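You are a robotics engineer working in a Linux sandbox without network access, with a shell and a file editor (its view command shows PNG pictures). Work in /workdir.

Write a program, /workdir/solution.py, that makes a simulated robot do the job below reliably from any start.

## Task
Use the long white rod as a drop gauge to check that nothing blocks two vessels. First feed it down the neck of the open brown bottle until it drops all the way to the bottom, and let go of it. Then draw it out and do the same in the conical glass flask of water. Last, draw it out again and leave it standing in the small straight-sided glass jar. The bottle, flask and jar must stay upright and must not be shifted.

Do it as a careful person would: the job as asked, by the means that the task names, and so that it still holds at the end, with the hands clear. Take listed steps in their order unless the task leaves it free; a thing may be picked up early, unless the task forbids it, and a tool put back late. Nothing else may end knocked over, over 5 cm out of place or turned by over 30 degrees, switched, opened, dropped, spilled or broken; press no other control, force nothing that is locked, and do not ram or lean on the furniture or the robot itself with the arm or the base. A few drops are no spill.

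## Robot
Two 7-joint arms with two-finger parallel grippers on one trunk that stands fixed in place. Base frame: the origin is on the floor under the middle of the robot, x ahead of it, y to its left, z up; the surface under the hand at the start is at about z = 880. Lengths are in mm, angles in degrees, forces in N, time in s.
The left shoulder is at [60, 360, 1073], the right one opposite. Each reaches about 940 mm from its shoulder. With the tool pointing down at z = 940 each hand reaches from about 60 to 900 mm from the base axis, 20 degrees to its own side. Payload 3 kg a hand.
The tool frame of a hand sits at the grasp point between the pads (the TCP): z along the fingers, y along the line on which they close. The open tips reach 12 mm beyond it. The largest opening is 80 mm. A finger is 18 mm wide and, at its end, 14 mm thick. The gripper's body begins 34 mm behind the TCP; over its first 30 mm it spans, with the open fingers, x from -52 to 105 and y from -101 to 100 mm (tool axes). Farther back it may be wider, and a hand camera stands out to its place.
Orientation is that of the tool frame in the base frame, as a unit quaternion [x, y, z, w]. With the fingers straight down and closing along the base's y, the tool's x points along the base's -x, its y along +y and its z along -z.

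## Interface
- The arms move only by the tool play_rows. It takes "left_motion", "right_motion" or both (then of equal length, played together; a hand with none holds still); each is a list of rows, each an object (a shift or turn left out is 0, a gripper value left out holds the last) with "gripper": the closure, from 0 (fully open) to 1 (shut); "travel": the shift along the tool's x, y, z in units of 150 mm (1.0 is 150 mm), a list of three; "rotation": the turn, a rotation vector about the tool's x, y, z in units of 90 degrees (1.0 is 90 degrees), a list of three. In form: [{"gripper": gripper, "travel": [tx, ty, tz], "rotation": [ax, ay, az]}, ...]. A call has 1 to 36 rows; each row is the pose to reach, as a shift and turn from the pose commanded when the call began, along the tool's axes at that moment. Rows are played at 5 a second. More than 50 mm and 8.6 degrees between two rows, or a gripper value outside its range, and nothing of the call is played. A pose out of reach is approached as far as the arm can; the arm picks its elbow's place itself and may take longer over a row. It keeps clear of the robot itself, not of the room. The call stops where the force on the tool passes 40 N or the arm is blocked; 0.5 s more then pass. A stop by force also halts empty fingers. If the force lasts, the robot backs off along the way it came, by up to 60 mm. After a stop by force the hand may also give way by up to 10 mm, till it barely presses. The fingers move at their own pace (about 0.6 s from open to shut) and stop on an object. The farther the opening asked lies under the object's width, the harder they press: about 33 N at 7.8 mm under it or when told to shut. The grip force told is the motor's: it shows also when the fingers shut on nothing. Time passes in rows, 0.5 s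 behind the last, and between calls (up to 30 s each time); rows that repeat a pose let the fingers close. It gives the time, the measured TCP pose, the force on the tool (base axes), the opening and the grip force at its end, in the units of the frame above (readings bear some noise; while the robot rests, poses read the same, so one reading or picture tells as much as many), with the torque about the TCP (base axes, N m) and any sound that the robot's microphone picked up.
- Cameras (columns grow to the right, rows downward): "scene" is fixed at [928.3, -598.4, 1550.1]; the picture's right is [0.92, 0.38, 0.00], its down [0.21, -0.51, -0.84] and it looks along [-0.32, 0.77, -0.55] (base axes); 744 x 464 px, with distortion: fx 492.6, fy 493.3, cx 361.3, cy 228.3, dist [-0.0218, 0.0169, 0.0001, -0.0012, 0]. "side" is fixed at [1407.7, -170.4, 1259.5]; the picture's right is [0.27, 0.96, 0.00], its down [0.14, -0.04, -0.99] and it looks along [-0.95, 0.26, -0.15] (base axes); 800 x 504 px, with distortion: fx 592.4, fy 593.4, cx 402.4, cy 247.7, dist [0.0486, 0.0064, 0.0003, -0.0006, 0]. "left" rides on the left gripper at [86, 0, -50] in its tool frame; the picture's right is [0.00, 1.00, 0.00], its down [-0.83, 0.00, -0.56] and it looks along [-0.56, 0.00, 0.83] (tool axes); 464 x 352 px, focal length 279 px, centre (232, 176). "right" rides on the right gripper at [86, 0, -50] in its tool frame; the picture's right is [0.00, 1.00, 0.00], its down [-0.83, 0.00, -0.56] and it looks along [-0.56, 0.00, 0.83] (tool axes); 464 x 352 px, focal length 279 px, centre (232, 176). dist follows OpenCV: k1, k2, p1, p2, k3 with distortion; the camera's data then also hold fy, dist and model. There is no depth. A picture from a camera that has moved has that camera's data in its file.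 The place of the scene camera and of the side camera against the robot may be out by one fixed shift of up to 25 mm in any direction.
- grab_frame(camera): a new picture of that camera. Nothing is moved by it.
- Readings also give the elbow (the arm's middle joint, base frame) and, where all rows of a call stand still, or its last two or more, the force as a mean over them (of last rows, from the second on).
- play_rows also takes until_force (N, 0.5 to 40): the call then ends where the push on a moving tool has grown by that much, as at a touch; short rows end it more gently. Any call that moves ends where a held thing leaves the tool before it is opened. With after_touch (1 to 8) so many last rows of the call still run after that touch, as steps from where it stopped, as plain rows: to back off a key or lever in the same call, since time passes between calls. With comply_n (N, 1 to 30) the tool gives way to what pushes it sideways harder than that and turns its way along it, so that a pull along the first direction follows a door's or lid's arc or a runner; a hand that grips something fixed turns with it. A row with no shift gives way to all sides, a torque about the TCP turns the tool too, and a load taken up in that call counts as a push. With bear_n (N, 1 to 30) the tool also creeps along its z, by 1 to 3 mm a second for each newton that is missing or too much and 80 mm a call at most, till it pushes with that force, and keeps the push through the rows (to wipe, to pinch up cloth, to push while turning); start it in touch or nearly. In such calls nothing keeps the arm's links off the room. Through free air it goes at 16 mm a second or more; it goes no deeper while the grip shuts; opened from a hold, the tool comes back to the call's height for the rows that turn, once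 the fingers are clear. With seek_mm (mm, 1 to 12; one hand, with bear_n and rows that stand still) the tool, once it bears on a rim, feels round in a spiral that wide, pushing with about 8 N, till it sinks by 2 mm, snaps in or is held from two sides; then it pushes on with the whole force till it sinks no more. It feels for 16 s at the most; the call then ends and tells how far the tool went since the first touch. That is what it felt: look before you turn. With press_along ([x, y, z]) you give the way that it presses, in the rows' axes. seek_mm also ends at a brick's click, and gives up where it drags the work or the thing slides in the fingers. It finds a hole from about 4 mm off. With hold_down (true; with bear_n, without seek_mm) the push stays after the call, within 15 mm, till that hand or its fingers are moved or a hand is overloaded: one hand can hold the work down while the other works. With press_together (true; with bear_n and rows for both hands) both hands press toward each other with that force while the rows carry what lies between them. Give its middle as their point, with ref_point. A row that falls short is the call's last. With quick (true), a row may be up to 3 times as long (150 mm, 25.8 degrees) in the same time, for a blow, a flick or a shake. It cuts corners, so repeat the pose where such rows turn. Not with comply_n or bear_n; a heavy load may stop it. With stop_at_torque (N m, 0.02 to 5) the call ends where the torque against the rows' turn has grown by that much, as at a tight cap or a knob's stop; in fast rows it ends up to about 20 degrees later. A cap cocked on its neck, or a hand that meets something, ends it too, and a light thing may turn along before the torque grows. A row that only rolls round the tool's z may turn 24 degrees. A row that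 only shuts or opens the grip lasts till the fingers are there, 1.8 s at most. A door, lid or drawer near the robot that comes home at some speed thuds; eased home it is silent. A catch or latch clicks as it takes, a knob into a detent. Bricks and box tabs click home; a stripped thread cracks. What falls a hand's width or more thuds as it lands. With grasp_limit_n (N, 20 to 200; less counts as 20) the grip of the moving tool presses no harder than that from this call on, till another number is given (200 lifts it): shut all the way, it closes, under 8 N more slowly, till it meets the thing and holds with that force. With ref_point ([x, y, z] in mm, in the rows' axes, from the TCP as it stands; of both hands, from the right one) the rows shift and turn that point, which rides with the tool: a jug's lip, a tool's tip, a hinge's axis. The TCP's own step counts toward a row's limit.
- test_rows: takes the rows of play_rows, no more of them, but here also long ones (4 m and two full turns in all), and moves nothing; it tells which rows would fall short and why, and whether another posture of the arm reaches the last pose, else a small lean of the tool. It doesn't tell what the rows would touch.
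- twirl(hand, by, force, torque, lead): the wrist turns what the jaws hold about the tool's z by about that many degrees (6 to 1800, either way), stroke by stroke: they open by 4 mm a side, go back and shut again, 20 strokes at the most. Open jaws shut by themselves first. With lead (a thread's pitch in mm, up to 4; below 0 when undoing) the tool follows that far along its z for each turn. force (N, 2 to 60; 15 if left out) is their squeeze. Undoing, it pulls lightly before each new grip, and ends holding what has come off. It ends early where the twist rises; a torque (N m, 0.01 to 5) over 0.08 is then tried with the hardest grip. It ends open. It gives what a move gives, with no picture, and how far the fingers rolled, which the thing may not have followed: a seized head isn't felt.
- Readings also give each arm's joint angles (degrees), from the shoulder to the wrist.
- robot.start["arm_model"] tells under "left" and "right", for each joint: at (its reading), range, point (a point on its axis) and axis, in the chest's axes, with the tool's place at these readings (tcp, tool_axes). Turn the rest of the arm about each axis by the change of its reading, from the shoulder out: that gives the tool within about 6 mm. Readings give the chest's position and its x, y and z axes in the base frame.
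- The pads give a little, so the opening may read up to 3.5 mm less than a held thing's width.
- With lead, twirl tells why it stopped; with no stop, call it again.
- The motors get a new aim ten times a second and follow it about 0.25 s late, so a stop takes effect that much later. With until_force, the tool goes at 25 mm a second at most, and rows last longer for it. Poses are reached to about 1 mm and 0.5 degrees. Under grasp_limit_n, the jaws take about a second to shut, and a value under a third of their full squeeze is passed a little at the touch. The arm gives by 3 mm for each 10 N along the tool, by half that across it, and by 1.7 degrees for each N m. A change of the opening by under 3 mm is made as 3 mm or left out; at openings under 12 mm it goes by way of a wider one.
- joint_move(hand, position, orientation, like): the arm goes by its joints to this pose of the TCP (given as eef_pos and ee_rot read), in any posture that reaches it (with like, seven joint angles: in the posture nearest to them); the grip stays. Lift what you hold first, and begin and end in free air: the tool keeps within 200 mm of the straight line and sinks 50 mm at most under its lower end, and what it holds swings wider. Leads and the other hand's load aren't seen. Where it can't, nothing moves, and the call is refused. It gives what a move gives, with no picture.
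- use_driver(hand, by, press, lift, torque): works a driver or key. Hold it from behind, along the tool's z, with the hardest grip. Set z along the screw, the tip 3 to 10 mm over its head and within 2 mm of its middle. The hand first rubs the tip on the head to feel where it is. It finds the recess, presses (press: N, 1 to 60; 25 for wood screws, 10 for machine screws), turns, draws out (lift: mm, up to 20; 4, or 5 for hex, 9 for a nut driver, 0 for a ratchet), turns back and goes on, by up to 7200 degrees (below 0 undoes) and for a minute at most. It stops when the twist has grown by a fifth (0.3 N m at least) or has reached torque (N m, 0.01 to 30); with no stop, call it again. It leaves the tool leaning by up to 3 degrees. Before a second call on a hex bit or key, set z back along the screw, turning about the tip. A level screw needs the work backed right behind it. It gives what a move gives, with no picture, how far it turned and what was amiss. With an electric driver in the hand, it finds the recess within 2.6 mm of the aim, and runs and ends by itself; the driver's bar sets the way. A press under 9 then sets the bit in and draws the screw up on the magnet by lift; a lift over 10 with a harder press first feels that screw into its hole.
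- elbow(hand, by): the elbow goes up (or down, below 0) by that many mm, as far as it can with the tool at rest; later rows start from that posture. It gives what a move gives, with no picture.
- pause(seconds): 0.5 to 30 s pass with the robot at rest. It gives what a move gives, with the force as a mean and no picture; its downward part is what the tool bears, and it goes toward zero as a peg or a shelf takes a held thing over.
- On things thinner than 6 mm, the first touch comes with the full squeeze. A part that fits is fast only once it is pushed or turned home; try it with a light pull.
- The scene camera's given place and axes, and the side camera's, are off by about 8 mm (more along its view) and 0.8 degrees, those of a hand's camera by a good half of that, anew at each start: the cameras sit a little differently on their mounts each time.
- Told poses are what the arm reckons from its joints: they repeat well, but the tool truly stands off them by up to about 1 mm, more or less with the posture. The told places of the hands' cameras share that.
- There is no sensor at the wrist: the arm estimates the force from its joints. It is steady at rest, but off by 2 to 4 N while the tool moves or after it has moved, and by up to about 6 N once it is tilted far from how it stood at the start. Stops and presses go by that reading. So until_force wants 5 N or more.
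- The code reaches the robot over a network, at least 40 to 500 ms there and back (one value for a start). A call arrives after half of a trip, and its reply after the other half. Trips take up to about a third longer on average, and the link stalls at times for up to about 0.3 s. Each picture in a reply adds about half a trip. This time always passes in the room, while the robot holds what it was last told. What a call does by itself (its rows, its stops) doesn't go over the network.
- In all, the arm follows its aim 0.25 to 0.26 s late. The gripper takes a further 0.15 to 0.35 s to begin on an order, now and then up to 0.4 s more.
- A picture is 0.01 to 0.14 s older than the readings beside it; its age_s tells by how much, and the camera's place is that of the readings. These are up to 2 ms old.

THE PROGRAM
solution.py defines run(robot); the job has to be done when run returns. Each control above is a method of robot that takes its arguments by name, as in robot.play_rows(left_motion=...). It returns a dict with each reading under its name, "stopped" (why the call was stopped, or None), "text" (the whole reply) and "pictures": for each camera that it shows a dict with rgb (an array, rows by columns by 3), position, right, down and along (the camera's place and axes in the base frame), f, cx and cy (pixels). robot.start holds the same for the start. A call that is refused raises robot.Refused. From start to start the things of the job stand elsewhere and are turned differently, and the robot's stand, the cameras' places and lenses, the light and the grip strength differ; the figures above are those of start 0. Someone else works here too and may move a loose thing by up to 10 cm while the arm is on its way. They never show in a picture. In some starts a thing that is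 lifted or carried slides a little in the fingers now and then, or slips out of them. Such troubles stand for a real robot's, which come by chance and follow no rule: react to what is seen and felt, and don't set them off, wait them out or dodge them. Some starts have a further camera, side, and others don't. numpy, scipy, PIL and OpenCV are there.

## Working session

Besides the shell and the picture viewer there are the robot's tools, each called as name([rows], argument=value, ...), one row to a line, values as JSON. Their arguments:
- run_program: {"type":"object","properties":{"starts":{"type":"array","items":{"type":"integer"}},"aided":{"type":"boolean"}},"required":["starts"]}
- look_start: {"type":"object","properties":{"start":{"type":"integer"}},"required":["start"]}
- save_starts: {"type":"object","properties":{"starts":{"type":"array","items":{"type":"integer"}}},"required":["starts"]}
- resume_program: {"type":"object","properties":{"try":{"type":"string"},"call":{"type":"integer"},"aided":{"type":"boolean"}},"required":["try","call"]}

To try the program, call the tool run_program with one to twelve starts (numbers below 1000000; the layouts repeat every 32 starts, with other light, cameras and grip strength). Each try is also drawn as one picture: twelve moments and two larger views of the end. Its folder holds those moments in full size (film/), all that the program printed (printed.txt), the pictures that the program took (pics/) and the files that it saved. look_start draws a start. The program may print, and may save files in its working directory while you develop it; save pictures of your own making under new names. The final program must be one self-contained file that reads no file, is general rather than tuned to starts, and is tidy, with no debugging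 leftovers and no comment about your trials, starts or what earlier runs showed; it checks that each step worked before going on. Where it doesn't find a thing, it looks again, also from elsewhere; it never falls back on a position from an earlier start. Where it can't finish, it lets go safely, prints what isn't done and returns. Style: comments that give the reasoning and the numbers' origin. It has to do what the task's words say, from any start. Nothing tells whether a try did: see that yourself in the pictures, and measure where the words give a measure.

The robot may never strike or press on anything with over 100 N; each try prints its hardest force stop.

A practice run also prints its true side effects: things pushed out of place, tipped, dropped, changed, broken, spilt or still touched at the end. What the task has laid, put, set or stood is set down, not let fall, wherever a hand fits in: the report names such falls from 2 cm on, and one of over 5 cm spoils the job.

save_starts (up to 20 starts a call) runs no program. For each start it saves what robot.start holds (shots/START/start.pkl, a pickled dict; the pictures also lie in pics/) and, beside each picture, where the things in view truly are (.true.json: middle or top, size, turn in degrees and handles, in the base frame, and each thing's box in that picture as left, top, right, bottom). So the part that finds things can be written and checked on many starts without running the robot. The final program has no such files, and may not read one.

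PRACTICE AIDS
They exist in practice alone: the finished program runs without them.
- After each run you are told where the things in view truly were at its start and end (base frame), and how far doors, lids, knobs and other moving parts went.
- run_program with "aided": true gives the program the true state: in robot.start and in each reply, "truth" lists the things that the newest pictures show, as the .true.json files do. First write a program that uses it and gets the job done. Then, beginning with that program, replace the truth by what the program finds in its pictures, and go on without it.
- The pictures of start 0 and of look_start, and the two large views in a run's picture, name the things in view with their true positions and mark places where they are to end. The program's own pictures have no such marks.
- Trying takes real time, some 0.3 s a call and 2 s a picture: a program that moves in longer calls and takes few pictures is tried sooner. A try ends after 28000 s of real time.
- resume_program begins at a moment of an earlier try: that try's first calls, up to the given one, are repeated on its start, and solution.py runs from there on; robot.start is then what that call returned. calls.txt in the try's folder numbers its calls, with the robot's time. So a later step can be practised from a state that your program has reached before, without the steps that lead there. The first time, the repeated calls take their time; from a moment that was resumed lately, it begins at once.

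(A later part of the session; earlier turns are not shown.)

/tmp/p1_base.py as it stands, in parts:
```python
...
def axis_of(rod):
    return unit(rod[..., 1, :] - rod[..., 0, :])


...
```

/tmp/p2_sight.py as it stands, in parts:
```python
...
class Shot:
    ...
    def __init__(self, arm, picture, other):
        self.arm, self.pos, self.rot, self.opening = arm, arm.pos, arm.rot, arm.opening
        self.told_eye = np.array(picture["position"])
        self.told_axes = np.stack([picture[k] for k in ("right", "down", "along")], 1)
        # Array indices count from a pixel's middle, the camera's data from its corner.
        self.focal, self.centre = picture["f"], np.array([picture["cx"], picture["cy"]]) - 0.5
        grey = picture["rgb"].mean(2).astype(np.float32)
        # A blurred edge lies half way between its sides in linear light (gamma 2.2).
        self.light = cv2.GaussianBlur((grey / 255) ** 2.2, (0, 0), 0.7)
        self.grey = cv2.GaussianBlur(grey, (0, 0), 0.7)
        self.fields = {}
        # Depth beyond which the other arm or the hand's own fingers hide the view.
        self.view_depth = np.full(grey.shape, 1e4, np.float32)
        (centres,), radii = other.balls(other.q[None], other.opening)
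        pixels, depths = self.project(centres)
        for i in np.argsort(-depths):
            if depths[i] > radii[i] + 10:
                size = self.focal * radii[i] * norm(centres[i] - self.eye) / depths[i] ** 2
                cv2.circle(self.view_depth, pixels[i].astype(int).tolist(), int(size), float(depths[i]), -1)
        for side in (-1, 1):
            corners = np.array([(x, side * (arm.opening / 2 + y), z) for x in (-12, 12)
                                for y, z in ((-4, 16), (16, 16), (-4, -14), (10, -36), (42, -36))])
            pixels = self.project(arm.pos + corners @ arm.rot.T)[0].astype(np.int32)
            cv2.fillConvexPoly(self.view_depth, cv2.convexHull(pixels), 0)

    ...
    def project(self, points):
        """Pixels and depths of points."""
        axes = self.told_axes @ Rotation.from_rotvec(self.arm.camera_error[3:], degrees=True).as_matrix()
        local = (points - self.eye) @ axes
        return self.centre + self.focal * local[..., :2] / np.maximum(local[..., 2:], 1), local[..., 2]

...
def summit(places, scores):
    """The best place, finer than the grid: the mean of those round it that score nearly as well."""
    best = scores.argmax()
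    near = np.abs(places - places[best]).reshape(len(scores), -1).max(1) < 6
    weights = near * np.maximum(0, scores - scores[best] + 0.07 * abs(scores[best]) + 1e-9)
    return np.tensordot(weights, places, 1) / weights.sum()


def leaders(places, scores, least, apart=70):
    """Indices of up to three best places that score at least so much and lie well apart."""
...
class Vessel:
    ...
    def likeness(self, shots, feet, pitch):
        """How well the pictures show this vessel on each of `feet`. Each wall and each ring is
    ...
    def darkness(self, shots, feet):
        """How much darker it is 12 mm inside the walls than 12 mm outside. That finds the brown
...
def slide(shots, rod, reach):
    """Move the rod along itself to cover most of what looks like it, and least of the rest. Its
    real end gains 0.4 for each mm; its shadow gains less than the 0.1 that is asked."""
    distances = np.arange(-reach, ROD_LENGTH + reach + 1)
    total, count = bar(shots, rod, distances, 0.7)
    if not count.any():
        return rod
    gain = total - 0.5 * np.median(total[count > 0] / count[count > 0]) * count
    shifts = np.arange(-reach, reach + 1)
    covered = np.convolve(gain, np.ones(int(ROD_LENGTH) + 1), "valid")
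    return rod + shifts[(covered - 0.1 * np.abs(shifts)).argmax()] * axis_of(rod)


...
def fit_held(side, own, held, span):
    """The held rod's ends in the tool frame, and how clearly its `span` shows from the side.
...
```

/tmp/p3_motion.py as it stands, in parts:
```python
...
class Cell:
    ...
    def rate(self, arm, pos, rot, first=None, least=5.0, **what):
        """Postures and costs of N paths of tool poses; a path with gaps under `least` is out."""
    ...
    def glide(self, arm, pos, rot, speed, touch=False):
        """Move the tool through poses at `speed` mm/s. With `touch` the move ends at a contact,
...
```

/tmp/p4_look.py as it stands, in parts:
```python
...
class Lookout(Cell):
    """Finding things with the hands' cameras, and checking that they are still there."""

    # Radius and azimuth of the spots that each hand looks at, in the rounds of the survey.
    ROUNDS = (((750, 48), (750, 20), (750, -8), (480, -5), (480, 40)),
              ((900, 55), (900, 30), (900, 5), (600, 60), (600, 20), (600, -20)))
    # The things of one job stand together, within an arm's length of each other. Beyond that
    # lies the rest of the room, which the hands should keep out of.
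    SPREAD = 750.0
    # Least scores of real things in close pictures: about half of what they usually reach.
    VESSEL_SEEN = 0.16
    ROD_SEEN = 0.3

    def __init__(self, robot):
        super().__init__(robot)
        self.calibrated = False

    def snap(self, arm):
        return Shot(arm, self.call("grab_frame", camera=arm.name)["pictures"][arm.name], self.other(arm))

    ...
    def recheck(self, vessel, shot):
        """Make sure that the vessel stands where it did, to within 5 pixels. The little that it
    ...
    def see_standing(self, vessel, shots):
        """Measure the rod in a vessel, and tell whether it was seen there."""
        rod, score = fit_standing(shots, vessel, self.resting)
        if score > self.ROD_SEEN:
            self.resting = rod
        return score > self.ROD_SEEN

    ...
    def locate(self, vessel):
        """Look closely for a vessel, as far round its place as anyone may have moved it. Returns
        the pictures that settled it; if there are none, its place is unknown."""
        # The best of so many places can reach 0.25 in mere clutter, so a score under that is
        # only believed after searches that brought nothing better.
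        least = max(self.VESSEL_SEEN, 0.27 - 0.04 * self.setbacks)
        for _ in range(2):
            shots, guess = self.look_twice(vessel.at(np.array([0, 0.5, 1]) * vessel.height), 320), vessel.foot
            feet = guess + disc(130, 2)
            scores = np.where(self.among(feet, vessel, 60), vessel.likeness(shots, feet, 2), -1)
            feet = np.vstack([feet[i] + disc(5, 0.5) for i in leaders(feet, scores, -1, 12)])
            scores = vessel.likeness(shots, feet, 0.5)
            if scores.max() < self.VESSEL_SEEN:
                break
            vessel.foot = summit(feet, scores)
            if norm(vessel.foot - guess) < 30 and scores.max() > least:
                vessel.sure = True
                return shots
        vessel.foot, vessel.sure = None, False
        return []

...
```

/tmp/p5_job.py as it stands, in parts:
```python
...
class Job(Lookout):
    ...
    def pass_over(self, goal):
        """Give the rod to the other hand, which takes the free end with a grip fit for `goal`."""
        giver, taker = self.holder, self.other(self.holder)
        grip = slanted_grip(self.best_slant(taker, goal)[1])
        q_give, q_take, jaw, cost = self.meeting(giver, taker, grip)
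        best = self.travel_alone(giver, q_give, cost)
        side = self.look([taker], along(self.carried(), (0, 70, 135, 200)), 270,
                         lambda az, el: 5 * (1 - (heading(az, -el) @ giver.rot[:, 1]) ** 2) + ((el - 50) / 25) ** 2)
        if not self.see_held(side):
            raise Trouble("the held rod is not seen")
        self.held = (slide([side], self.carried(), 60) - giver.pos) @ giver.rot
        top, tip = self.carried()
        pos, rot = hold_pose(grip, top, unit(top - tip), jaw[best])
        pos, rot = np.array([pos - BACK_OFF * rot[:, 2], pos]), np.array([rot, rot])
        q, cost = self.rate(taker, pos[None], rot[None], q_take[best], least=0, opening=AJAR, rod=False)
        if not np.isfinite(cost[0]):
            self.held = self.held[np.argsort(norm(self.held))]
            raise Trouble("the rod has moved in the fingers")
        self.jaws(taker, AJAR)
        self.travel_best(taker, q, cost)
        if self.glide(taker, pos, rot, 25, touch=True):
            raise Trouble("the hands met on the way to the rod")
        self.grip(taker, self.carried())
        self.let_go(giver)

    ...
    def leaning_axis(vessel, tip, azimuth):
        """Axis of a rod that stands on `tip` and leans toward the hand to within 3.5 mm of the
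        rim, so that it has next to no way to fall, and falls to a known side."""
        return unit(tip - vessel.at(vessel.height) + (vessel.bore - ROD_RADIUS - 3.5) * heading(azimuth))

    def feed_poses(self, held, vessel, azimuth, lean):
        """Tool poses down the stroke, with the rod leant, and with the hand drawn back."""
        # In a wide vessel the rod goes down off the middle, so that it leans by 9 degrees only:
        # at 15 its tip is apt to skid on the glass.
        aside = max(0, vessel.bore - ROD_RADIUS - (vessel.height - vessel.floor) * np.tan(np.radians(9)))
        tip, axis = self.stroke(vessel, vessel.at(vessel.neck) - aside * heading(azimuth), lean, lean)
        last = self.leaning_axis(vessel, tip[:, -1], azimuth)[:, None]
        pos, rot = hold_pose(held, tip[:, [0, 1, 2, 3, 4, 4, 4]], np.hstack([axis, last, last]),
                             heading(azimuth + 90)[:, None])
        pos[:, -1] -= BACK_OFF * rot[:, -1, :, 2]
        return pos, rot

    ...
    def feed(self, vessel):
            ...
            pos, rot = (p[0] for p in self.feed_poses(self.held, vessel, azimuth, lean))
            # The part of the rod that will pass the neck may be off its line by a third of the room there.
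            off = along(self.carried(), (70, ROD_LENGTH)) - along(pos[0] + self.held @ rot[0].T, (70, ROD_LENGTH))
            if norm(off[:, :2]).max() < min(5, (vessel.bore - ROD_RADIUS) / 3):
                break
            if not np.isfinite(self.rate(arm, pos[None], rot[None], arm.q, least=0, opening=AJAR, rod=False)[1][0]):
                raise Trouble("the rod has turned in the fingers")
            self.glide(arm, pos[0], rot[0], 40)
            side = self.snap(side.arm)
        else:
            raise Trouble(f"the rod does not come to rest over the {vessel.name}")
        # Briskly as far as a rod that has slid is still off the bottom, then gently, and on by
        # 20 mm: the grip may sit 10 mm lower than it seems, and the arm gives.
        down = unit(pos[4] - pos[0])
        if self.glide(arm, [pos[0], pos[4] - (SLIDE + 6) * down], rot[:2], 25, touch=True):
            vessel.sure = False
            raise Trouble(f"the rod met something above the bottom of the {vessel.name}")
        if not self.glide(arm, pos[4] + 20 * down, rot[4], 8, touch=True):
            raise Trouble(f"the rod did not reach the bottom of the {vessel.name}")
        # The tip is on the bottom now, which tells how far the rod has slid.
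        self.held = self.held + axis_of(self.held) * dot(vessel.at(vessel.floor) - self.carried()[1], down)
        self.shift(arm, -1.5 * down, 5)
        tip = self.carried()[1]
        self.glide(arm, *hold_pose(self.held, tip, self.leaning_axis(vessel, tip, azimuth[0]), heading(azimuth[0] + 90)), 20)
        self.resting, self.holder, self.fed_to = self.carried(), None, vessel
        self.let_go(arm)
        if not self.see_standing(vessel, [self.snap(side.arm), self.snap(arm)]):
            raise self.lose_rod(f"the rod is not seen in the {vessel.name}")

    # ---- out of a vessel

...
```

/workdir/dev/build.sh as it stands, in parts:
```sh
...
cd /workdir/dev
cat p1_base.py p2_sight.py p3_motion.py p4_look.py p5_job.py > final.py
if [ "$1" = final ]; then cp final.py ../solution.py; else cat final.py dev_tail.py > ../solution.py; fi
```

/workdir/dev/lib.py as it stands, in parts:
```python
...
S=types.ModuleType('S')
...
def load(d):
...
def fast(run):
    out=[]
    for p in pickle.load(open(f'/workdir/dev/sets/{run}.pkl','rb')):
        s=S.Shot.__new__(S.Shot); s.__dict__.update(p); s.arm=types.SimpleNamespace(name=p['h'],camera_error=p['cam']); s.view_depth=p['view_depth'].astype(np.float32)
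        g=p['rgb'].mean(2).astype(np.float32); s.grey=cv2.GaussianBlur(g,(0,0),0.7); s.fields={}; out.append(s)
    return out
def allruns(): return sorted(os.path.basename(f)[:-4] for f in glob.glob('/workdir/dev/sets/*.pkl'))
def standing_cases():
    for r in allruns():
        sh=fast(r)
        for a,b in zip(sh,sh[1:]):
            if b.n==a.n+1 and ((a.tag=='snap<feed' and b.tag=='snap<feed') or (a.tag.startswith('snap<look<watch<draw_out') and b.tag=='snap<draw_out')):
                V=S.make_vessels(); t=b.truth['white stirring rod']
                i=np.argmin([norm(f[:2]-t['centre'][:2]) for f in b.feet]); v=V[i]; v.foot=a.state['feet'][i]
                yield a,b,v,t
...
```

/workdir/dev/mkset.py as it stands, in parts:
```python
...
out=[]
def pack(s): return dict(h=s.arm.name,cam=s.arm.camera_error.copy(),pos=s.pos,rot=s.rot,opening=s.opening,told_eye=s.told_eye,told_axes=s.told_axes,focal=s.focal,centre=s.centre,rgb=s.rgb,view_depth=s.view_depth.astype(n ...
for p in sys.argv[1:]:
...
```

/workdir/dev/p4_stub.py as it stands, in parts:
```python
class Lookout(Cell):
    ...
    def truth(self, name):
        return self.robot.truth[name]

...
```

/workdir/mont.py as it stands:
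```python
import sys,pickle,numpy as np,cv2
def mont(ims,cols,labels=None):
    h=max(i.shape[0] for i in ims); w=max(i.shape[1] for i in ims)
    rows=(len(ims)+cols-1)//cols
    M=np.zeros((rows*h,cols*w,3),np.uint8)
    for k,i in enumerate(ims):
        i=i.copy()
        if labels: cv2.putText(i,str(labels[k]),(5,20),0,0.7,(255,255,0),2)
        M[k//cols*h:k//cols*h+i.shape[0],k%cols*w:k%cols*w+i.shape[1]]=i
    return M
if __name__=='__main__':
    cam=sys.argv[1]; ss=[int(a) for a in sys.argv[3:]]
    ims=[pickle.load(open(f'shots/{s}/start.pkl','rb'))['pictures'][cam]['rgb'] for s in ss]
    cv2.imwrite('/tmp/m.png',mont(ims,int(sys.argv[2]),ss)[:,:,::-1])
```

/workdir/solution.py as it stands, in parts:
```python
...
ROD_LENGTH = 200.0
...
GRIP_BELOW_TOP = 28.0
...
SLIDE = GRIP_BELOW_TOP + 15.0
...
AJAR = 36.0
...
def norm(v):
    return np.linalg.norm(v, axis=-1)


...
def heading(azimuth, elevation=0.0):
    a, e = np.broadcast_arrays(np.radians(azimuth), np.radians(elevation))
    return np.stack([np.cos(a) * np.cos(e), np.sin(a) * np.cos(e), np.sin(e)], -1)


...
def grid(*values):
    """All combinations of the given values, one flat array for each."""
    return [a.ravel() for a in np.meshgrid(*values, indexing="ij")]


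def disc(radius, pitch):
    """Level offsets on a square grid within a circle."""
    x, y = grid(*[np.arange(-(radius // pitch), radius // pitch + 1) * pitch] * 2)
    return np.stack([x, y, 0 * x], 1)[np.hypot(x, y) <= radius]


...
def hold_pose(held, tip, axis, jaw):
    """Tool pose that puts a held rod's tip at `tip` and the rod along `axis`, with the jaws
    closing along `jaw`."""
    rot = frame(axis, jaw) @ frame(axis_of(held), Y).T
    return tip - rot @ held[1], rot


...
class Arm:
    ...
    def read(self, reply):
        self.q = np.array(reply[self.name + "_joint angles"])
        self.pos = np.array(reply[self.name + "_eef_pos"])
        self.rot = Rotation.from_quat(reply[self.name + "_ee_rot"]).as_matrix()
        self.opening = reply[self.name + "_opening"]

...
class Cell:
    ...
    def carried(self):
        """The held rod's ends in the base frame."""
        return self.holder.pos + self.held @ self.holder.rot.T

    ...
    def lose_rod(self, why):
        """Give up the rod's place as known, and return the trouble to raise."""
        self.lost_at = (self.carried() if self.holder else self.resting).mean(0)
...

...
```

```bash
cd /workdir; python3 - <<'E'
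import json,glob
import numpy as np
from collections import defaultdict
d=defaultdict(list)
for f in sorted(glob.glob('shots/*/pics/*scene*.true.json')):
    j=json.load(open(f))
    if f.startswith('shots/0/'): print(json.dumps(j)[:1500])
    things=j if isinstance(j,list) else j.get('things',j)
    for t in (things if isinstance(things,list) else things.values()):
        if isinstance(t,dict): d[t.get('name')].append((t.get('middle') or t.get('top'), t.get('size')))
for k,v in d.items():
    try:
        z=np.array([a[0][2] for a in v]); s=np.array([a[1] for a in v])
        print(k,len(v),z.min(),z.max(),s.min(0),s.max(0))
    except Exception as e: print(k,e)
E
```

```text
{"time_s": 0.0, "things": [{"name": "white stirring rod", "centre": [670.0, 103.0, 884.0], "size": [8.0, 8.0, 200.0], "yaw": -30.0, "tilt": 90, "foot_top_z": [880.0, 888.0], "box": [334, 284, 413, 328]}, {"name": "lab bottle", "centre": [730.0, 310.0, 948.0], "size": [70.0, 70.0, 136.0], "yaw": -31.0, "tilt": 0, "foot_top_z": [880.0, 1016.0], "box": [416, 202, 451, 266]}, {"name": "conical flask", "centre": [905.0, -135.0, 952.0], "size": [84.0, 84.0, 145.0], "yaw": 97.0, "tilt": 0, "foot_top_z": [880.0, 1025.0], "box": [436, 373, 493, 468]}, {"name": "rod jar", "centre": [494.0, 37.0, 935.0], "size": [66.0, 66.0, 110.0], "yaw": 158.0, "tilt": 0, "foot_top_z": [880.0, 990.0], "box": [261, 250, 299, 314]}]}
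white stirring rod 'NoneType' object is not subscriptable
lab bottle 'NoneType' object is not subscriptable
conical flask 'NoneType' object is not subscriptable
rod jar 'NoneType' object is not subscriptable
marker pen 'NoneType' object is not subscriptable
```

```bash
cd /workdir; python3 - <<'E'
import json,glob
import numpy as np
from collections import defaultdict
d=defaultdict(list)
for f in sorted(glob.glob('shots/*/pics/*.true.json')):
    for t in json.load(open(f))['things']:
        d[t['name']].append((t['foot_top_z'],t['size']))
for k,v in d.items():
    z=np.array([a[0] for a in v]); s=np.array([a[1] for a in v])
    print(k,len(v),z.min(0),z.max(0),s.min(0),s.max(0))
E
cd /workdir/dev; export OMP_NUM_THREADS=1; cat > /tmp/sl.py <<'E'
import sys; sys.path.insert(0,'/workdir/dev')
from lib import *
for r in allruns():
    sh=fast(r)
    for i,s in enumerate(sh):
        if s.tag.startswith('snap<look<pass_over') and i+1<len(sh):
            own=sh[i+1]; held=own.state['held']
            h,score=S.fit_held(s,own,held,(0,200))
            rod=own.pos+h@own.rot.T
            c=np.array(own.truth['white stirring rod']['centre'])
            out=[]
            for reach in (60,100,130):
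                r2=S.slide([s],rod,reach); out.append(float((c-r2.mean(0))@S.axis_of(r2)))
            print(r,f'{score:.2f}',f'before {(c-rod.mean(0))@S.axis_of(rod):.1f}',np.array(out), 'grip at',round(-held[0]@S.axis_of(held)))
E
python3 /tmp/sl.py
```

```text
white stirring rod 160 [880. 888.] [880. 888.] [  8.   8. 200.] [  8.   8. 200.]
lab bottle 160 [ 880. 1016.] [ 880. 1016.] [ 70.  70. 136.] [ 70.  70. 136.]
conical flask 160 [ 880. 1025.] [ 880. 1025.] [ 84.  84. 145.] [ 84.  84. 145.]
rod jar 160 [880. 990.] [880. 990.] [ 66.  66. 110.] [ 66.  66. 110.]
marker pen 32 [880. 898.] [880. 898.] [135.  20.  18.] [135.  20.  18.]
008_start0 0.82 before -2.5 [0.48 0.48 0.48] grip at 50
008_start0 0.87 before 27.6 [0.61 0.61 0.61] grip at 27
008_start12 0.79 before -2.9 [2.11 2.11 2.11] grip at 50
008_start18 0.68 before -0.7 [-0.67 -0.67 -0.67] grip at 50
008_start18 0.70 before 0.3 [2.26 2.26 2.26] grip at 28
008_start5 0.67 before -7.8 [1.19 1.19 1.19] grip at 50
008_start5 0.89 before -3.2 [0.78 0.78 0.78] grip at 50
008_start5 0.87 before -0.7 [0.27 0.27 0.27] grip at 28
009_start10 0.89 before -8.8 [2.22 2.22 2.22] grip at 50
009_start11 0.73 before -4.6 [0.42 0.42 0.42] grip at 50
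009_start13 0.80 before -5.7 [2.31 2.31 2.31] grip at 50
009_start14 0.92 before -1.2 [1.82 1.82 1.82] grip at 69
009_start16 0.65 before -4.3 [-0.31 -0.31 -0.31] grip at 50
009_start17 0.91 before -2.2 [-0.19 -0.19 -0.19] grip at 49
013_start13 0.71 before -1.7 [-0.69 -0.69 -0.69] grip at 50
013_start33 0.87 before -7.9 [0.1 0.1 0.1] grip at 70
013_start34 0.84 before -1.8 [1.23 1.23 1.23] grip at 50
013_start35 0.80 before -2.1 [0.91 0.91 0.91] grip at 50
013_start36 0.70 before -5.8 [0.21 0.21 0.21] grip at 49
013_start38 0.63 before -0.1 [2.9 2.9 2.9] grip at 50
013_start39 0.77 before -2.7 [0.34 0.34 0.34] grip at 50
013_start40 0.83 before -3.7 [2.33 2.33 2.33] grip at 50
014_start13 0.81 before -5.3 [-0.29 -0.29 -0.29] grip at 50
014_start36 0.79 before -2.8 [-2.82 -2.82 -2.82] grip at 70
014_start38 0.87 before -6.1 [1.88 1.88 1.88] grip at 51
014_start50 0.68 before -2.3 [1.71 1.71 1.71] grip at 50
017_start15 0.80 before -1.5 [0.48 0.48 0.48] grip at 70
017_start19 0.83 before -2.8 [-0.76 -0.76 -0.76] grip at 50
017_start20 0.90 before -5.6 [1.44 1.44 1.44] grip at 50
017_start21 0.75 before -1.5 [0.48 0.48 0.48] grip at 70
017_start22 0.93 before -3.6 [0.38 0.38 0.38] grip at 50
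017_start23 0.75 before -6.4 [-1.37 -1.37 -1.37] grip at 51
017_start24 0.86 before -6.0 [1.03 1.03 1.03] grip at 50
017_start25 0.63 before -3.7 [1.28 1.28 1.28] grip at 49
017_start25 0.80 before -1.4 [0.64 0.64 0.64] grip at 28
017_start50 0.75 before -0.4 [1.56 1.56 1.56] grip at 15
017_start50 0.80 before -1.9 [0.11 0.11 0.11] grip at 29
017_start9 0.92 before -0.9 [2.14 2.14 2.14] grip at 50
018_start58 0.69 before -5.4 [-0.41 -0.41 -0.41] grip at 50
018_start59 0.77 before -1.2 [-1.17 -1.17 -1.17] grip at 50
018_start60 0.88 before -8.5 [-1.52 -1.52 -1.52] grip at 50
018_start61 0.84 before 1.4 [-0.63 -0.63 -0.63] grip at 50
018_start62 0.84 before -9.0 [1. 1. 1.] grip at 50
018_start63 0.69 before -1.4 [-1.36 -1.36 -1.36] grip at 50
018_start64 0.81 before -4.0 [-1.01 -1.01 -1.01] grip at 70
018_start64 0.93 before -1.3 [ 0.68  0.68 -0.32] grip at 28
018_start65 0.92 before 0.5 [-0.48 -0.48 -0.48] grip at 32
018_start66 0.80 before -3.2 [-1.19 -1.19 -1.19] grip at 50
018_start67 0.91 before -4.7 [0.32 0.32 0.32] grip at 50
018_start68 0.97 before 0.5 [1.47 1.47 1.47] grip at 50
018_start69 0.71 before -0.9 [0.13 0.13 0.13] grip at 51
```

```bash
cd /workdir/dev; python3 - <<'E'
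def rep(f,a,b):
    s=open(f).read(); assert s.count(a)==1,(f,a,s.count(a)); open(f,'w').write(s.replace(a,b))
rep('p2_sight.py',"self.arm, self.pos, self.rot, self.opening = arm, arm.pos, arm.rot, arm.opening","self.arm, self.pos, self.rot = arm, arm.pos, arm.rot")
rep('mkset.py',"opening=s.opening,","")
rep('p2_sight.py','''    """Move the rod along itself to cover most of what looks like it, and least of the rest. Its
    real end gains 0.4 for each mm; its shadow gains less than the 0.1 that is asked."""''',
'''    """Move the rod along itself to cover most of what looks like it, and least of the rest. Each
    mm of the move has to gain 0.1: easy for the rod's own sharp edges, too much for a shadow."""''')
rep('p4_look.py',"    # Least scores of real things in close pictures: about half of what they usually reach.\n",
"    # Least scores to believe in a find. Grain scores 0 and a flawless outline 1; only parts of\n    # a glass's outline show, but most of the opaque rod's.\n")
rep('p4_look.py','''        # The best of so many places can reach 0.25 in mere clutter, so a score under that is
        # only believed after searches that brought nothing better.
''','''        # Among thousands of places some fit clutter by chance, so the best has to be well over
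        # the least. That margin shrinks with each search that brings nothing better.
''')
rep('p5_job.py','''        # In a wide vessel the rod goes down off the middle, so that it leans by 9 degrees only:
        # at 15 its tip is apt to skid on the glass.
''','''        # In a wide vessel the rod goes down off the middle, so that it leans by 9 degrees only:
        # the more it leans, the sooner its tip skids on the glass.
''')
rep('p5_job.py',"        self.held = (slide([side], self.carried(), 60) - giver.pos) @ giver.rot\n",
"        # It may have slid through the fingers, by half its length at the most.\n        self.held = (slide([side], self.carried(), ROD_LENGTH / 2) - giver.pos) @ giver.rot\n")
rep('p5_job.py','''        if not self.see_standing(vessel, [self.snap(side.arm), self.snap(arm)]):
            raise self.lose_rod(f"the rod is not seen in the {vessel.name}")

    # ---- out''','''        side = self.snap(side.arm)
        if not self.see_standing(vessel, [side, self.snap(arm)]):
            raise self.lose_rod(f"the rod is not seen in the {vessel.name}")
        self.recheck(vessel, side)

    # ---- out''')
E
./build.sh final; python3 - <<'E'
import ast,re
src=open('/workdir/solution.py').read(); t=ast.parse(src)
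from collections import Counter
uses=Counter()
defs=set()
for n in ast.walk(t):
    if isinstance(n,ast.Name):
        if isinstance(n.ctx,ast.Load): uses[n.id]+=1
        else: defs.add(n.id)
    elif isinstance(n,ast.Attribute):
        if isinstance(n.ctx,ast.Load): uses[n.attr]+=1
        else: defs.add(n.attr)
    elif isinstance(n,(ast.FunctionDef,ast.ClassDef)): defs.add(n.name)
    elif isinstance(n,ast.arg): defs.add(n.arg)
print('unused',sorted(d for d in defs if not uses[d]))
import builtins
# per function unused locals / args
for f in ast.walk(t):
    if isinstance(f,ast.FunctionDef):
        st={n.id for n in ast.walk(f) if isinstance(n,ast.Name) and not isinstance(n.ctx,ast.Load)}|{a.arg for a in f.args.args}
        ld={n.id for n in ast.walk(f) if isinstance(n,ast.Name) and isinstance(n.ctx,ast.Load)}
        if st-ld-{'_'}: print(f.name,st-ld)
print(max(len(l) for l in src.splitlines()), len(src.splitlines()))
print([ (i+1,len(l)) for i,l in enumerate(src.splitlines()) if len(l)>120])
E
grep -n -i -E "trial|start [0-9]|usually|earlier|debug|practice|truth" /workdir/solution.py
export OMP_NUM_THREADS=1; cat > /tmp/rc.py <<'E'
import sys; sys.path.insert(0,'/workdir/dev')
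from lib import *
res=[]
for a,b,v,t in standing_cases():
    if a.tag!='snap<feed': continue
    feet=v.foot+S.disc(20,1); sc=v.likeness([a],feet,0.7); foot=S.summit(feet,sc)
    res.append((sc.max(),norm(a.project(foot)[0]-a.project(v.foot)[0]),v.name,a.run,a.n))
print(len(res)); print(sorted(res)[:6]); print(sorted(res,key=lambda r:-r[1])[:6])
E
python3 /tmp/rc.py
```

```text
unused ['_', 'run']
125 1479
[(628, 122), (723, 125), (1051, 125), (1302, 121), (1345, 125), (1381, 122), (1475, 124)]
123
[(np.float64(0.049046834939629934), np.float64(11.554018729980056), 'flask', '018_start61', 103), (np.float64(0.2577417667505725), np.float64(0.13618731700889675), 'flask', '013_start40', 95), (np.float64(0.27010269898758116), np.float64(1.0750704243535179), 'flask', '017_start21', 144), (np.float64(0.2791463218431103), np.float64(0.5229211083573511), 'jar', '008_start5', 232), (np.float64(0.283964958809218), np.float64(0.8254715783446714), 'flask', '008_start0', 113), (np.float64(0.284247555887855), np.float64(0.4798851804524511), 'flask', '017_start25', 116)]
[(np.float64(0.049046834939629934), np.float64(11.554018729980056), 'flask', '018_start61', 103), (np.float64(0.570042961737527), np.float64(4.269725873611679), 'bottle', '018_start60', 138), (np.float64(0.44093711380841205), np.float64(3.598720666114986), 'bottle', '013_start38', 88), (np.float64(0.37855464675695294), np.float64(3.4570594871019944), 'flask', '018_start60', 176), (np.float64(0.36936991327127333), np.float64(3.020681042508786), 'flask', '018_start67', 140), (np.float64(0.3137208340011777), np.float64(2.831026744767212), 'flask', '013_start38', 118)]
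```

```bash
cd /workdir/dev; awk 'length>120{print FILENAME":"FNR": "$0}' p1_base.py p2_sight.py p3_motion.py p4_look.py p5_job.py
```

```text
p2_sight.py:377:     steps = np.stack(grid(np.arange(-1, 1.01, 0.04) * vessel.profile[0, 1], np.arange(-vessel.bore, vessel.bore, 0.6)), 1)
p3_motion.py:70:         points = pos[:, None, None] + rays[:, :, None] * np.linspace(60, ROD_LENGTH - GRIP_BELOW_TOP + SLIDE - 7, 7)[:, None]
p4_look.py:141:         scores, least = (vessel.likeness(shots, feet, pitch), 0.05) if vessel.clear else (vessel.darkness(shots, feet), 0.35)
p5_job.py:191:         q, strain = self.rate(arm, *self.feed_poses(held, vessel, azimuth, lean), opening=AJAR, rod=False, partner=False)
p5_job.py:234:         self.glide(arm, *hold_pose(self.held, tip, self.leaning_axis(vessel, tip, azimuth[0]), heading(azimuth[0] + 90)), 20)
p5_job.py:270:             plans.append((cost + strain + across ** 2 + min(onward[arm, slant], passed_on), q, arm, slant, azimuth, lean))
p5_job.py:364:             print("Not done: the rod has not been stood in the " + ", the ".join(v.name for v in job.vessels[index:]) + ".")
```

```bash
cd /workdir/dev; python3 - <<'E'
def rep(f,a,b):
    s=open(f).read(); assert s.count(a)==1,(f,a,s.count(a)); open(f,'w').write(s.replace(a,b))
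rep('p2_sight.py',"    steps = np.stack(grid(np.arange(-1, 1.01, 0.04) * vessel.profile[0, 1], np.arange(-vessel.bore, vessel.bore, 0.6)), 1)\n",
"    at_floor, at_rim = np.arange(-1, 1.01, 0.04) * vessel.profile[0, 1], np.arange(-vessel.bore, vessel.bore, 0.6)\n    steps = np.stack(grid(at_floor, at_rim), 1)\n")
rep('p3_motion.py',"        points = pos[:, None, None] + rays[:, :, None] * np.linspace(60, ROD_LENGTH - GRIP_BELOW_TOP + SLIDE - 7, 7)[:, None]\n",
"        lengths = np.linspace(60, ROD_LENGTH - GRIP_BELOW_TOP + SLIDE - 7, 7)\n        points = pos[:, None, None] + rays[:, :, None] * lengths[:, None]\n")
rep('p4_look.py',"        scores, least = (vessel.likeness(shots, feet, pitch), 0.05) if vessel.clear else (vessel.darkness(shots, feet), 0.35)\n        for best in leaders(feet, scores, least):\n",
"        scores = vessel.likeness(shots, feet, pitch) if vessel.clear else vessel.darkness(shots, feet)\n        for best in leaders(feet, scores, 0.05 if vessel.clear else 0.35):\n")
rep('p5_job.py',"        q, strain = self.rate(arm, *self.feed_poses(held, vessel, azimuth, lean), opening=AJAR, rod=False, partner=False)\n",
"        q, strain = self.rate(arm, *self.feed_poses(held, vessel, azimuth, lean),\n                              opening=AJAR, rod=False, partner=False)\n")
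rep('p5_job.py',"        self.glide(arm, *hold_pose(self.held, tip, self.leaning_axis(vessel, tip, azimuth[0]), heading(azimuth[0] + 90)), 20)\n",
"        axis = self.leaning_axis(vessel, tip, azimuth[0])\n        self.glide(arm, *hold_pose(self.held, tip, axis, heading(azimuth[0] + 90)), 20)\n")
rep('p5_job.py',"            plans.append((cost + strain + across ** 2 + min(onward[arm, slant], passed_on), q, arm, slant, azimuth, lean))\n",
"            cost += strain + across ** 2 + min(onward[arm, slant], passed_on)\n            plans.append((cost, q, arm, slant, azimuth, lean))\n")
rep('p5_job.py','''            print("Not done: the rod has not been stood in the " + ", the ".join(v.name for v in job.vessels[index:]) + ".")\n''',
'''            left = ", the ".join(v.name for v in job.vessels[index:])\n            print(f"Not done: the rod has not been stood in the {left}.")\n''')
E
./build.sh final; python3 -m py_compile /workdir/solution.py && tail -15 /workdir/solution.py; awk 'length>120' /workdir/solution.py; md5sum /workdir/solution.py
```

```text
            self.lay_down()
        if not self.back_off():
            raise Trouble("an arm cannot get out of the way")


def run(robot):
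    job = Job(robot)
    for index, vessel in enumerate(job.vessels):
        if not job.attempt(job.gauge, vessel):
            left = ", the ".join(v.name for v in job.vessels[index:])
            print(f"Not done: the rod has not been stood in the {left}.")
            break
        print(f"The rod went down to the bottom of the {vessel.name} and stands there.")
    if not job.attempt(job.finish):
        print("Not done: the hands are not clear" + (", and the rod is still held." if job.holder else "."))
10363a7e034255515401002d50069553  /workdir/solution.py
```

run_program(starts=[100,101,102,103,104,105,106,107,108,109,110,111], aided=false)

```text
start 100: the program ran to its end; ended at 273 s after 133 calls; force stops 0; side effects: none; picture: runs/020_start100/film.png
truly, at the start (base frame, mm): white stirring rod middle [570.0, 53.0, 884.0], turned -30.0 degrees; lab bottle middle [655.0, 232.0, 948.0], turned -16.0 degrees; conical flask middle [810.0, -104.0, 952.0], turned -2.0 degrees; rod jar middle [398.0, -221.0, 935.0], turned 163.0 degrees
truly, at the end (base frame, mm): white stirring rod middle [399.0, -246.0, 987.0], turned 38.0 degrees; lab bottle middle [655.0, 232.0, 948.0], turned -16.0 degrees; conical flask middle [810.0, -104.0, 952.0], turned -2.0 degrees; rod jar middle [398.0, -221.0, 935.0], turned 163.0 degrees
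The rod went down to the bottom of the bottle and stands there.
The rod went down to the bottom of the flask and stands there.
The rod went down to the bottom of the jar and stands there.

start 101: the program ran to its end; ended at 340 s after 148 calls; force stops 0; side effects: none; picture: runs/020_start101/film.png
truly, at the start (base frame, mm): white stirring rod middle [620.0, 3.0, 884.0], turned -30.0 degrees; lab bottle middle [740.0, 182.0, 948.0], turned 131.0 degrees; conical flask middle [802.0, -126.0, 952.0], turned -97.0 degrees; rod jar middle [417.0, -186.0, 935.0], turned -162.0 degrees
truly, at the end (base frame, mm): white stirring rod middle [417.0, -211.0, 987.0], turned -33.0 degrees; lab bottle middle [740.0, 182.0, 948.0], turned 131.0 degrees; conical flask middle [802.0, -126.0, 952.0], turned -97.0 degrees; rod jar middle [417.0, -186.0, 935.0], turned -162.0 degrees
truly, parts that move: yellow spray bottle trigger turns from 0 (shut) to 20 (open) degrees: -0 at the start, -0 to -0 on the way, -0 at the end
Setback: the rod is no longer where it lay.
The rod went down to the bottom of the bottle and stands there.
The rod went down to the bottom of the flask and stands there.
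The rod went down to the bottom of the jar and stands there.

start 102: the program ran to its end; ended at 324 s after 163 calls; force stops 0; side effects: none; picture: runs/020_start102/film.png
truly, at the start (base frame, mm): white stirring rod middle [620.0, 3.0, 884.0], turned -30.0 degrees; lab bottle middle [874.0, 34.0, 948.0], turned 85.0 degrees; conical flask middle [778.0, 160.0, 952.0], turned 120.0 degrees; rod jar middle [811.0, -83.0, 935.0], turned 17.0 degrees
truly, at the end (base frame, mm): white stirring rod middle [799.0, -62.0, 988.0], turned -133.0 degrees; lab bottle middle [874.0, 34.0, 948.0], turned 85.0 degrees; conical flask middle [778.0, 160.0, 952.0], turned 120.0 degrees; rod jar middle [811.0, -83.0, 935.0], turned 17.0 degrees
truly, parts that move: yellow spray bottle trigger turns from 0 (shut) to 20 (open) degrees: -0 at the start, -0 to -0 on the way, -0 at the end
Setback: the fingers did not close on the rod.
The rod went down to the bottom of the bottle and stands there.
The rod went down to the bottom of the flask and stands there.
The rod went down to the bottom of the jar and stands there.

start 103: the program ran to its end; ended at 305 s after 136 calls; force stops 0; side effects: none; picture: runs/020_start103/film.png
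truly, at the start (base frame, mm): white stirring rod middle [620.0, 53.0, 884.0], turned -30.0 degrees; lab bottle middle [717.0, 233.0, 948.0], turned 165.0 degrees; conical flask middle [695.0, -212.0, 952.0], turned 1.0 degrees; rod jar middle [592.0, -261.0, 935.0], turned 9.0 degrees
truly, at the end (base frame, mm): white stirring rod middle [572.0, -275.0, 987.0], turned -22.0 degrees; lab bottle middle [717.0, 233.0, 948.0], turned 165.0 degrees; conical flask middle [695.0, -212.0, 952.0], turned 1.0 degrees; rod jar middle [592.0, -261.0, 935.0], turned 9.0 degrees
The rod went down to the bottom of the bottle and stands there.
The rod went down to the bottom of the flask and stands there.
The rod went down to the bottom of the jar and stands there.

start 104: the program ran to its end; ended at 311 s after 162 calls; force stops 0; side effects: none; picture: runs/020_start104/film.png
truly, at the start (base frame, mm): white stirring rod middle [620.0, 53.0, 884.0], turned -30.0 degrees; lab bottle middle [768.0, 248.0, 948.0], turned 171.0 degrees; conical flask middle [927.0, 99.0, 952.0], turned 30.0 degrees; rod jar middle [709.0, -201.0, 935.0], turned -112.0 degrees; marker pen middle [784.0, -203.0, 889.0], turned -90.0 degrees
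truly, at the end (base frame, mm): white stirring rod middle [703.0, -176.0, 987.0], turned -36.0 degrees; lab bottle middle [768.0, 248.0, 948.0], turned 171.0 degrees; conical flask middle [927.0, 99.0, 952.0], turned 30.0 degrees; rod jar middle [709.0, -201.0, 935.0], turned -112.0 degrees
truly, parts that move: yellow spray bottle trigger turns from 0 (shut) to 20 (open) degrees: -0 at the start, -0 to -0 on the way, -0 at the end
Setback: the fingers did not close on the rod.
The rod went down to the bottom of the bottle and stands there.
The rod went down to the bottom of the flask and stands there.
The rod went down to the bottom of the jar and stands there.

start 105: the program ran to its end; ended at 320 s after 161 calls; force stops 0; side effects: none; picture: runs/020_start105/film.png
truly, at the start (base frame, mm): white stirring rod middle [670.0, 53.0, 884.0], turned -30.0 degrees; lab bottle middle [896.0, -59.0, 948.0], turned 169.0 degrees; conical flask middle [799.0, 246.0, 952.0], turned 61.0 degrees; rod jar middle [558.0, -78.0, 935.0], turned -94.0 degrees
truly, at the end (base frame, mm): white stirring rod middle [544.0, -56.0, 988.0], turned 56.0 degrees; lab bottle middle [896.0, -59.0, 948.0], turned 169.0 degrees; conical flask middle [799.0, 246.0, 952.0], turned 61.0 degrees; rod jar middle [558.0, -78.0, 935.0], turned -94.0 degrees
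Setback: the fingers did not close on the rod.
The rod went down to the bottom of the bottle and stands there.
The rod went down to the bottom of the flask and stands there.
The rod went down to the bottom of the jar and stands there.

start 106: the program ran to its end; ended at 286 s after 131 calls; force stops 0; side effects: none; picture: runs/020_start106/film.png
truly, at the start (base frame, mm): white stirring rod middle [620.0, 53.0, 884.0], turned -30.0 degrees; lab bottle middle [886.0, -48.0, 948.0], turned -7.0 degrees; conical flask middle [755.0, 164.0, 952.0], turned 16.0 degrees; rod jar middle [684.0, -235.0, 935.0], turned 138.0 degrees
truly, at the end (base frame, mm): white stirring rod middle [679.0, -210.0, 987.0], turned -41.0 degrees; lab bottle middle [886.0, -48.0, 948.0], turned -7.0 degrees; conical flask middle [755.0, 164.0, 952.0], turned 16.0 degrees; rod jar middle [684.0, -235.0, 935.0], turned 138.0 degrees
The rod went down to the bottom of the bottle and stands there.
The rod went down to the bottom of the flask and stands there.
The rod went down to the bottom of the jar and stands there.

start 107: the program ran to its end; ended at 273 s after 128 calls; force stops 0; side effects: none; picture: runs/020_start107/film.png
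truly, at the start (base frame, mm): white stirring rod middle [670.0, 3.0, 884.0], turned -30.0 degrees; lab bottle middle [709.0, 228.0, 948.0], turned -180.0 degrees; conical flask middle [877.0, -109.0, 952.0], turned -126.0 degrees; rod jar middle [707.0, -206.0, 935.0], turned 0.0 degrees; marker pen middle [834.0, -253.0, 889.0], turned -90.0 degrees
truly, at the end (base frame, mm): white stirring rod middle [686.0, -221.0, 988.0], turned -95.0 degrees; lab bottle middle [709.0, 228.0, 948.0], turned -180.0 degrees; conical flask middle [877.0, -109.0, 952.0], turned -126.0 degrees; rod jar middle [707.0, -206.0, 935.0], turned 0.0 degrees
The rod went down to the bottom of the bottle and stands there.
The rod went down to the bottom of the flask and stands there.
The rod went down to the bottom of the jar and stands there.

start 108: the program ran to its end; ended at 288 s after 137 calls; force stops 0; side effects: none; picture: runs/020_start108/film.png
truly, at the start (base frame, mm): white stirring rod middle [570.0, 3.0, 884.0], turned -30.0 degrees; lab bottle middle [941.0, 166.0, 948.0], turned 131.0 degrees; conical flask middle [735.0, -105.0, 952.0], turned -8.0 degrees; rod jar middle [470.0, -226.0, 935.0], turned 175.0 degrees; marker pen middle [734.0, -253.0, 889.0], turned -90.0 degrees
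truly, at the end (base frame, mm): white stirring rod middle [468.0, -202.0, 988.0], turned 168.0 degrees; lab bottle middle [941.0, 166.0, 948.0], turned 131.0 degrees; conical flask middle [735.0, -105.0, 952.0], turned -8.0 degrees; rod jar middle [470.0, -226.0, 935.0], turned 175.0 degrees
The rod went down to the bottom of the bottle and stands there.
The rod went down to the bottom of the flask and stands there.
The rod went down to the bottom of the jar and stands there.

start 109: the program ran to its end; ended at 367 s after 183 calls; force stops 0; side effects: none; picture: runs/020_start109/film.png
truly, at the start (base frame, mm): white stirring rod middle [620.0, 53.0, 884.0], turned -30.0 degrees; lab bottle middle [713.0, 241.0, 948.0], turned -38.0 degrees; conical flask middle [604.0, -146.0, 952.0], turned -180.0 degrees; rod jar middle [493.0, -160.0, 935.0], turned 123.0 degrees
truly, at the end (base frame, mm): white stirring rod middle [482.0, -138.0, 988.0], turned 120.0 degrees; lab bottle middle [713.0, 241.0, 948.0], turned -38.0 degrees; conical flask middle [604.0, -146.0, 952.0], turned 180.0 degrees; rod jar middle [493.0, -160.0, 935.0], turned 123.0 degrees
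Setback: the fingers did not close on the rod.
Setback: the rod slipped out of the fingers.
The rod went down to the bottom of the bottle and stands there.
The rod went down to the bottom of the flask and stands there.
The rod went down to the bottom of the jar and stands there.

start 110: the program ran to its end; ended at 308 s after 157 calls; force stops 0; side effects: none; picture: runs/020_start110/film.png
truly, at the start (base frame, mm): white stirring rod middle [620.0, 103.0, 884.0], turned -30.0 degrees; lab bottle middle [634.0, 355.0, 948.0], turned -79.0 degrees; conical flask middle [789.0, -10.0, 952.0], turned -156.0 degrees; rod jar middle [509.0, -33.0, 935.0], turned 64.0 degrees
truly, at the end (base frame, mm): white stirring rod middle [501.0, -10.0, 988.0], turned -31.0 degrees; lab bottle middle [634.0, 355.0, 948.0], turned -79.0 degrees; conical flask middle [789.0, -10.0, 952.0], turned -156.0 degrees; rod jar middle [509.0, -33.0, 935.0], turned 64.0 degrees
Setback: the fingers did not close on the rod.
The rod went down to the bottom of the bottle and stands there.
The rod went down to the bottom of the flask and stands there.
The rod went down to the bottom of the jar and stands there.

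start 111: the program ran to its end; ended at 381 s after 172 calls; force stops 0; side effects: none; picture: runs/020_start111/film.png
truly, at the start (base frame, mm): white stirring rod middle [620.0, 53.0, 884.0], turned -30.0 degrees; lab bottle middle [826.0, -54.0, 948.0], turned 141.0 degrees; conical flask middle [930.0, 74.0, 952.0], turned 119.0 degrees; rod jar middle [447.0, -85.0, 935.0], turned 88.0 degrees
truly, at the end (base frame, mm): white stirring rod middle [441.0, -61.0, 988.0], turned 89.0 degrees; lab bottle middle [826.0, -54.0, 948.0], turned 141.0 degrees; conical flask middle [930.0, 74.0, 952.0], turned 119.0 degrees; rod jar middle [447.0, -85.0, 935.0], turned 88.0 degrees
Setback: the rod slipped out of the fingers.
Setback: the rod slipped out of the fingers.
The rod went down to the bottom of the bottle and stands there.
The rod went down to the bottom of the flask and stands there.
The rod went down to the bottom of the jar and stands there.
```

```bash
cd /workdir/runs; ls 020_start102 020_start102/pics | head -70; cut -c1-200 020_start102/calls.txt | sed -n 30,80p
```

```text
020_start102:
calls.txt
film
film.png
pics
printed.txt
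solution.py

020_start102/pics:
000_left.json
000_left.png
000_right.json
000_right.png
000_scene.json
000_scene.png
000_side.json
000_side.png
002_left.json
002_left.png
004_right.json
004_right.png
007_left.json
007_left.png
009_right.json
009_right.png
011_left.json
011_left.png
014_right.json
014_right.png
016_left.json
016_left.png
019_right.json
019_right.png
021_left.json
021_left.png
023_right.json
023_right.png
026_left.json
026_left.png
028_left.json
028_left.png
031_left.json
031_left.png
033_left.json
033_left.png
036_left.json
036_left.png
038_right.json
038_right.png
041_left.json
041_left.png
043_right.json
043_right.png
050_right.json
050_right.png
066_left.json
066_left.png
069_right.json
069_right.png
072_left.json
072_left.png
074_right.json
074_right.png
081_right.json
081_right.png
092_left.json
092_left.png
093_right.json
093_right.png
117_right.json
30 44.9 s grab_frame
31 48.9 s joint_move
32 49.0 s grab_frame
33 53.7 s joint_move
34 53.9 s grab_frame
35 56.1 s joint_move
36 56.2 s grab_frame
37 59.0 s play_rows
38 61.5 s joint_move
39 63.2 s joint_move
40 68.7 s play_rows
41 68.8 s grab_frame
42 72.2 s play_rows
43 75.5 s play_rows
44 76.5 s play_rows
45 78.6 s play_rows
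46 80.7 s play_rows
47 82.3 s play_rows
48 84.0 s play_rows
49 85.6 s joint_move
50 88.1 s joint_move
51 90.7 s joint_move
52 93.2 s joint_move
53 93.4 s grab_frame
54 95.7 s joint_move
55 98.2 s play_rows
56 98.3 s grab_frame
57 100.2 s joint_move
58 100.3 s grab_frame
59 102.7 s joint_move
60 102.8 s grab_frame
61 106.5 s play_rows
62 109.1 s joint_move
63 111.0 s joint_move
64 116.5 s play_rows
65 116.7 s grab_frame
66 120.0 s play_rows
67 123.2 s play_rows
68 124.2 s play_rows
69 126.4 s play_rows
70 129.8 s play_rows
71 135.3 s joint_move
72 137.8 s joint_move
73 137.9 s grab_frame
74 138.2 s grab_frame
75 140.6 s play_rows
76 143.7 s joint_move
77 146.5 s joint_move
78 148.4 s joint_move
79 150.0 s joint_move
80 151.4 s joint_move
```

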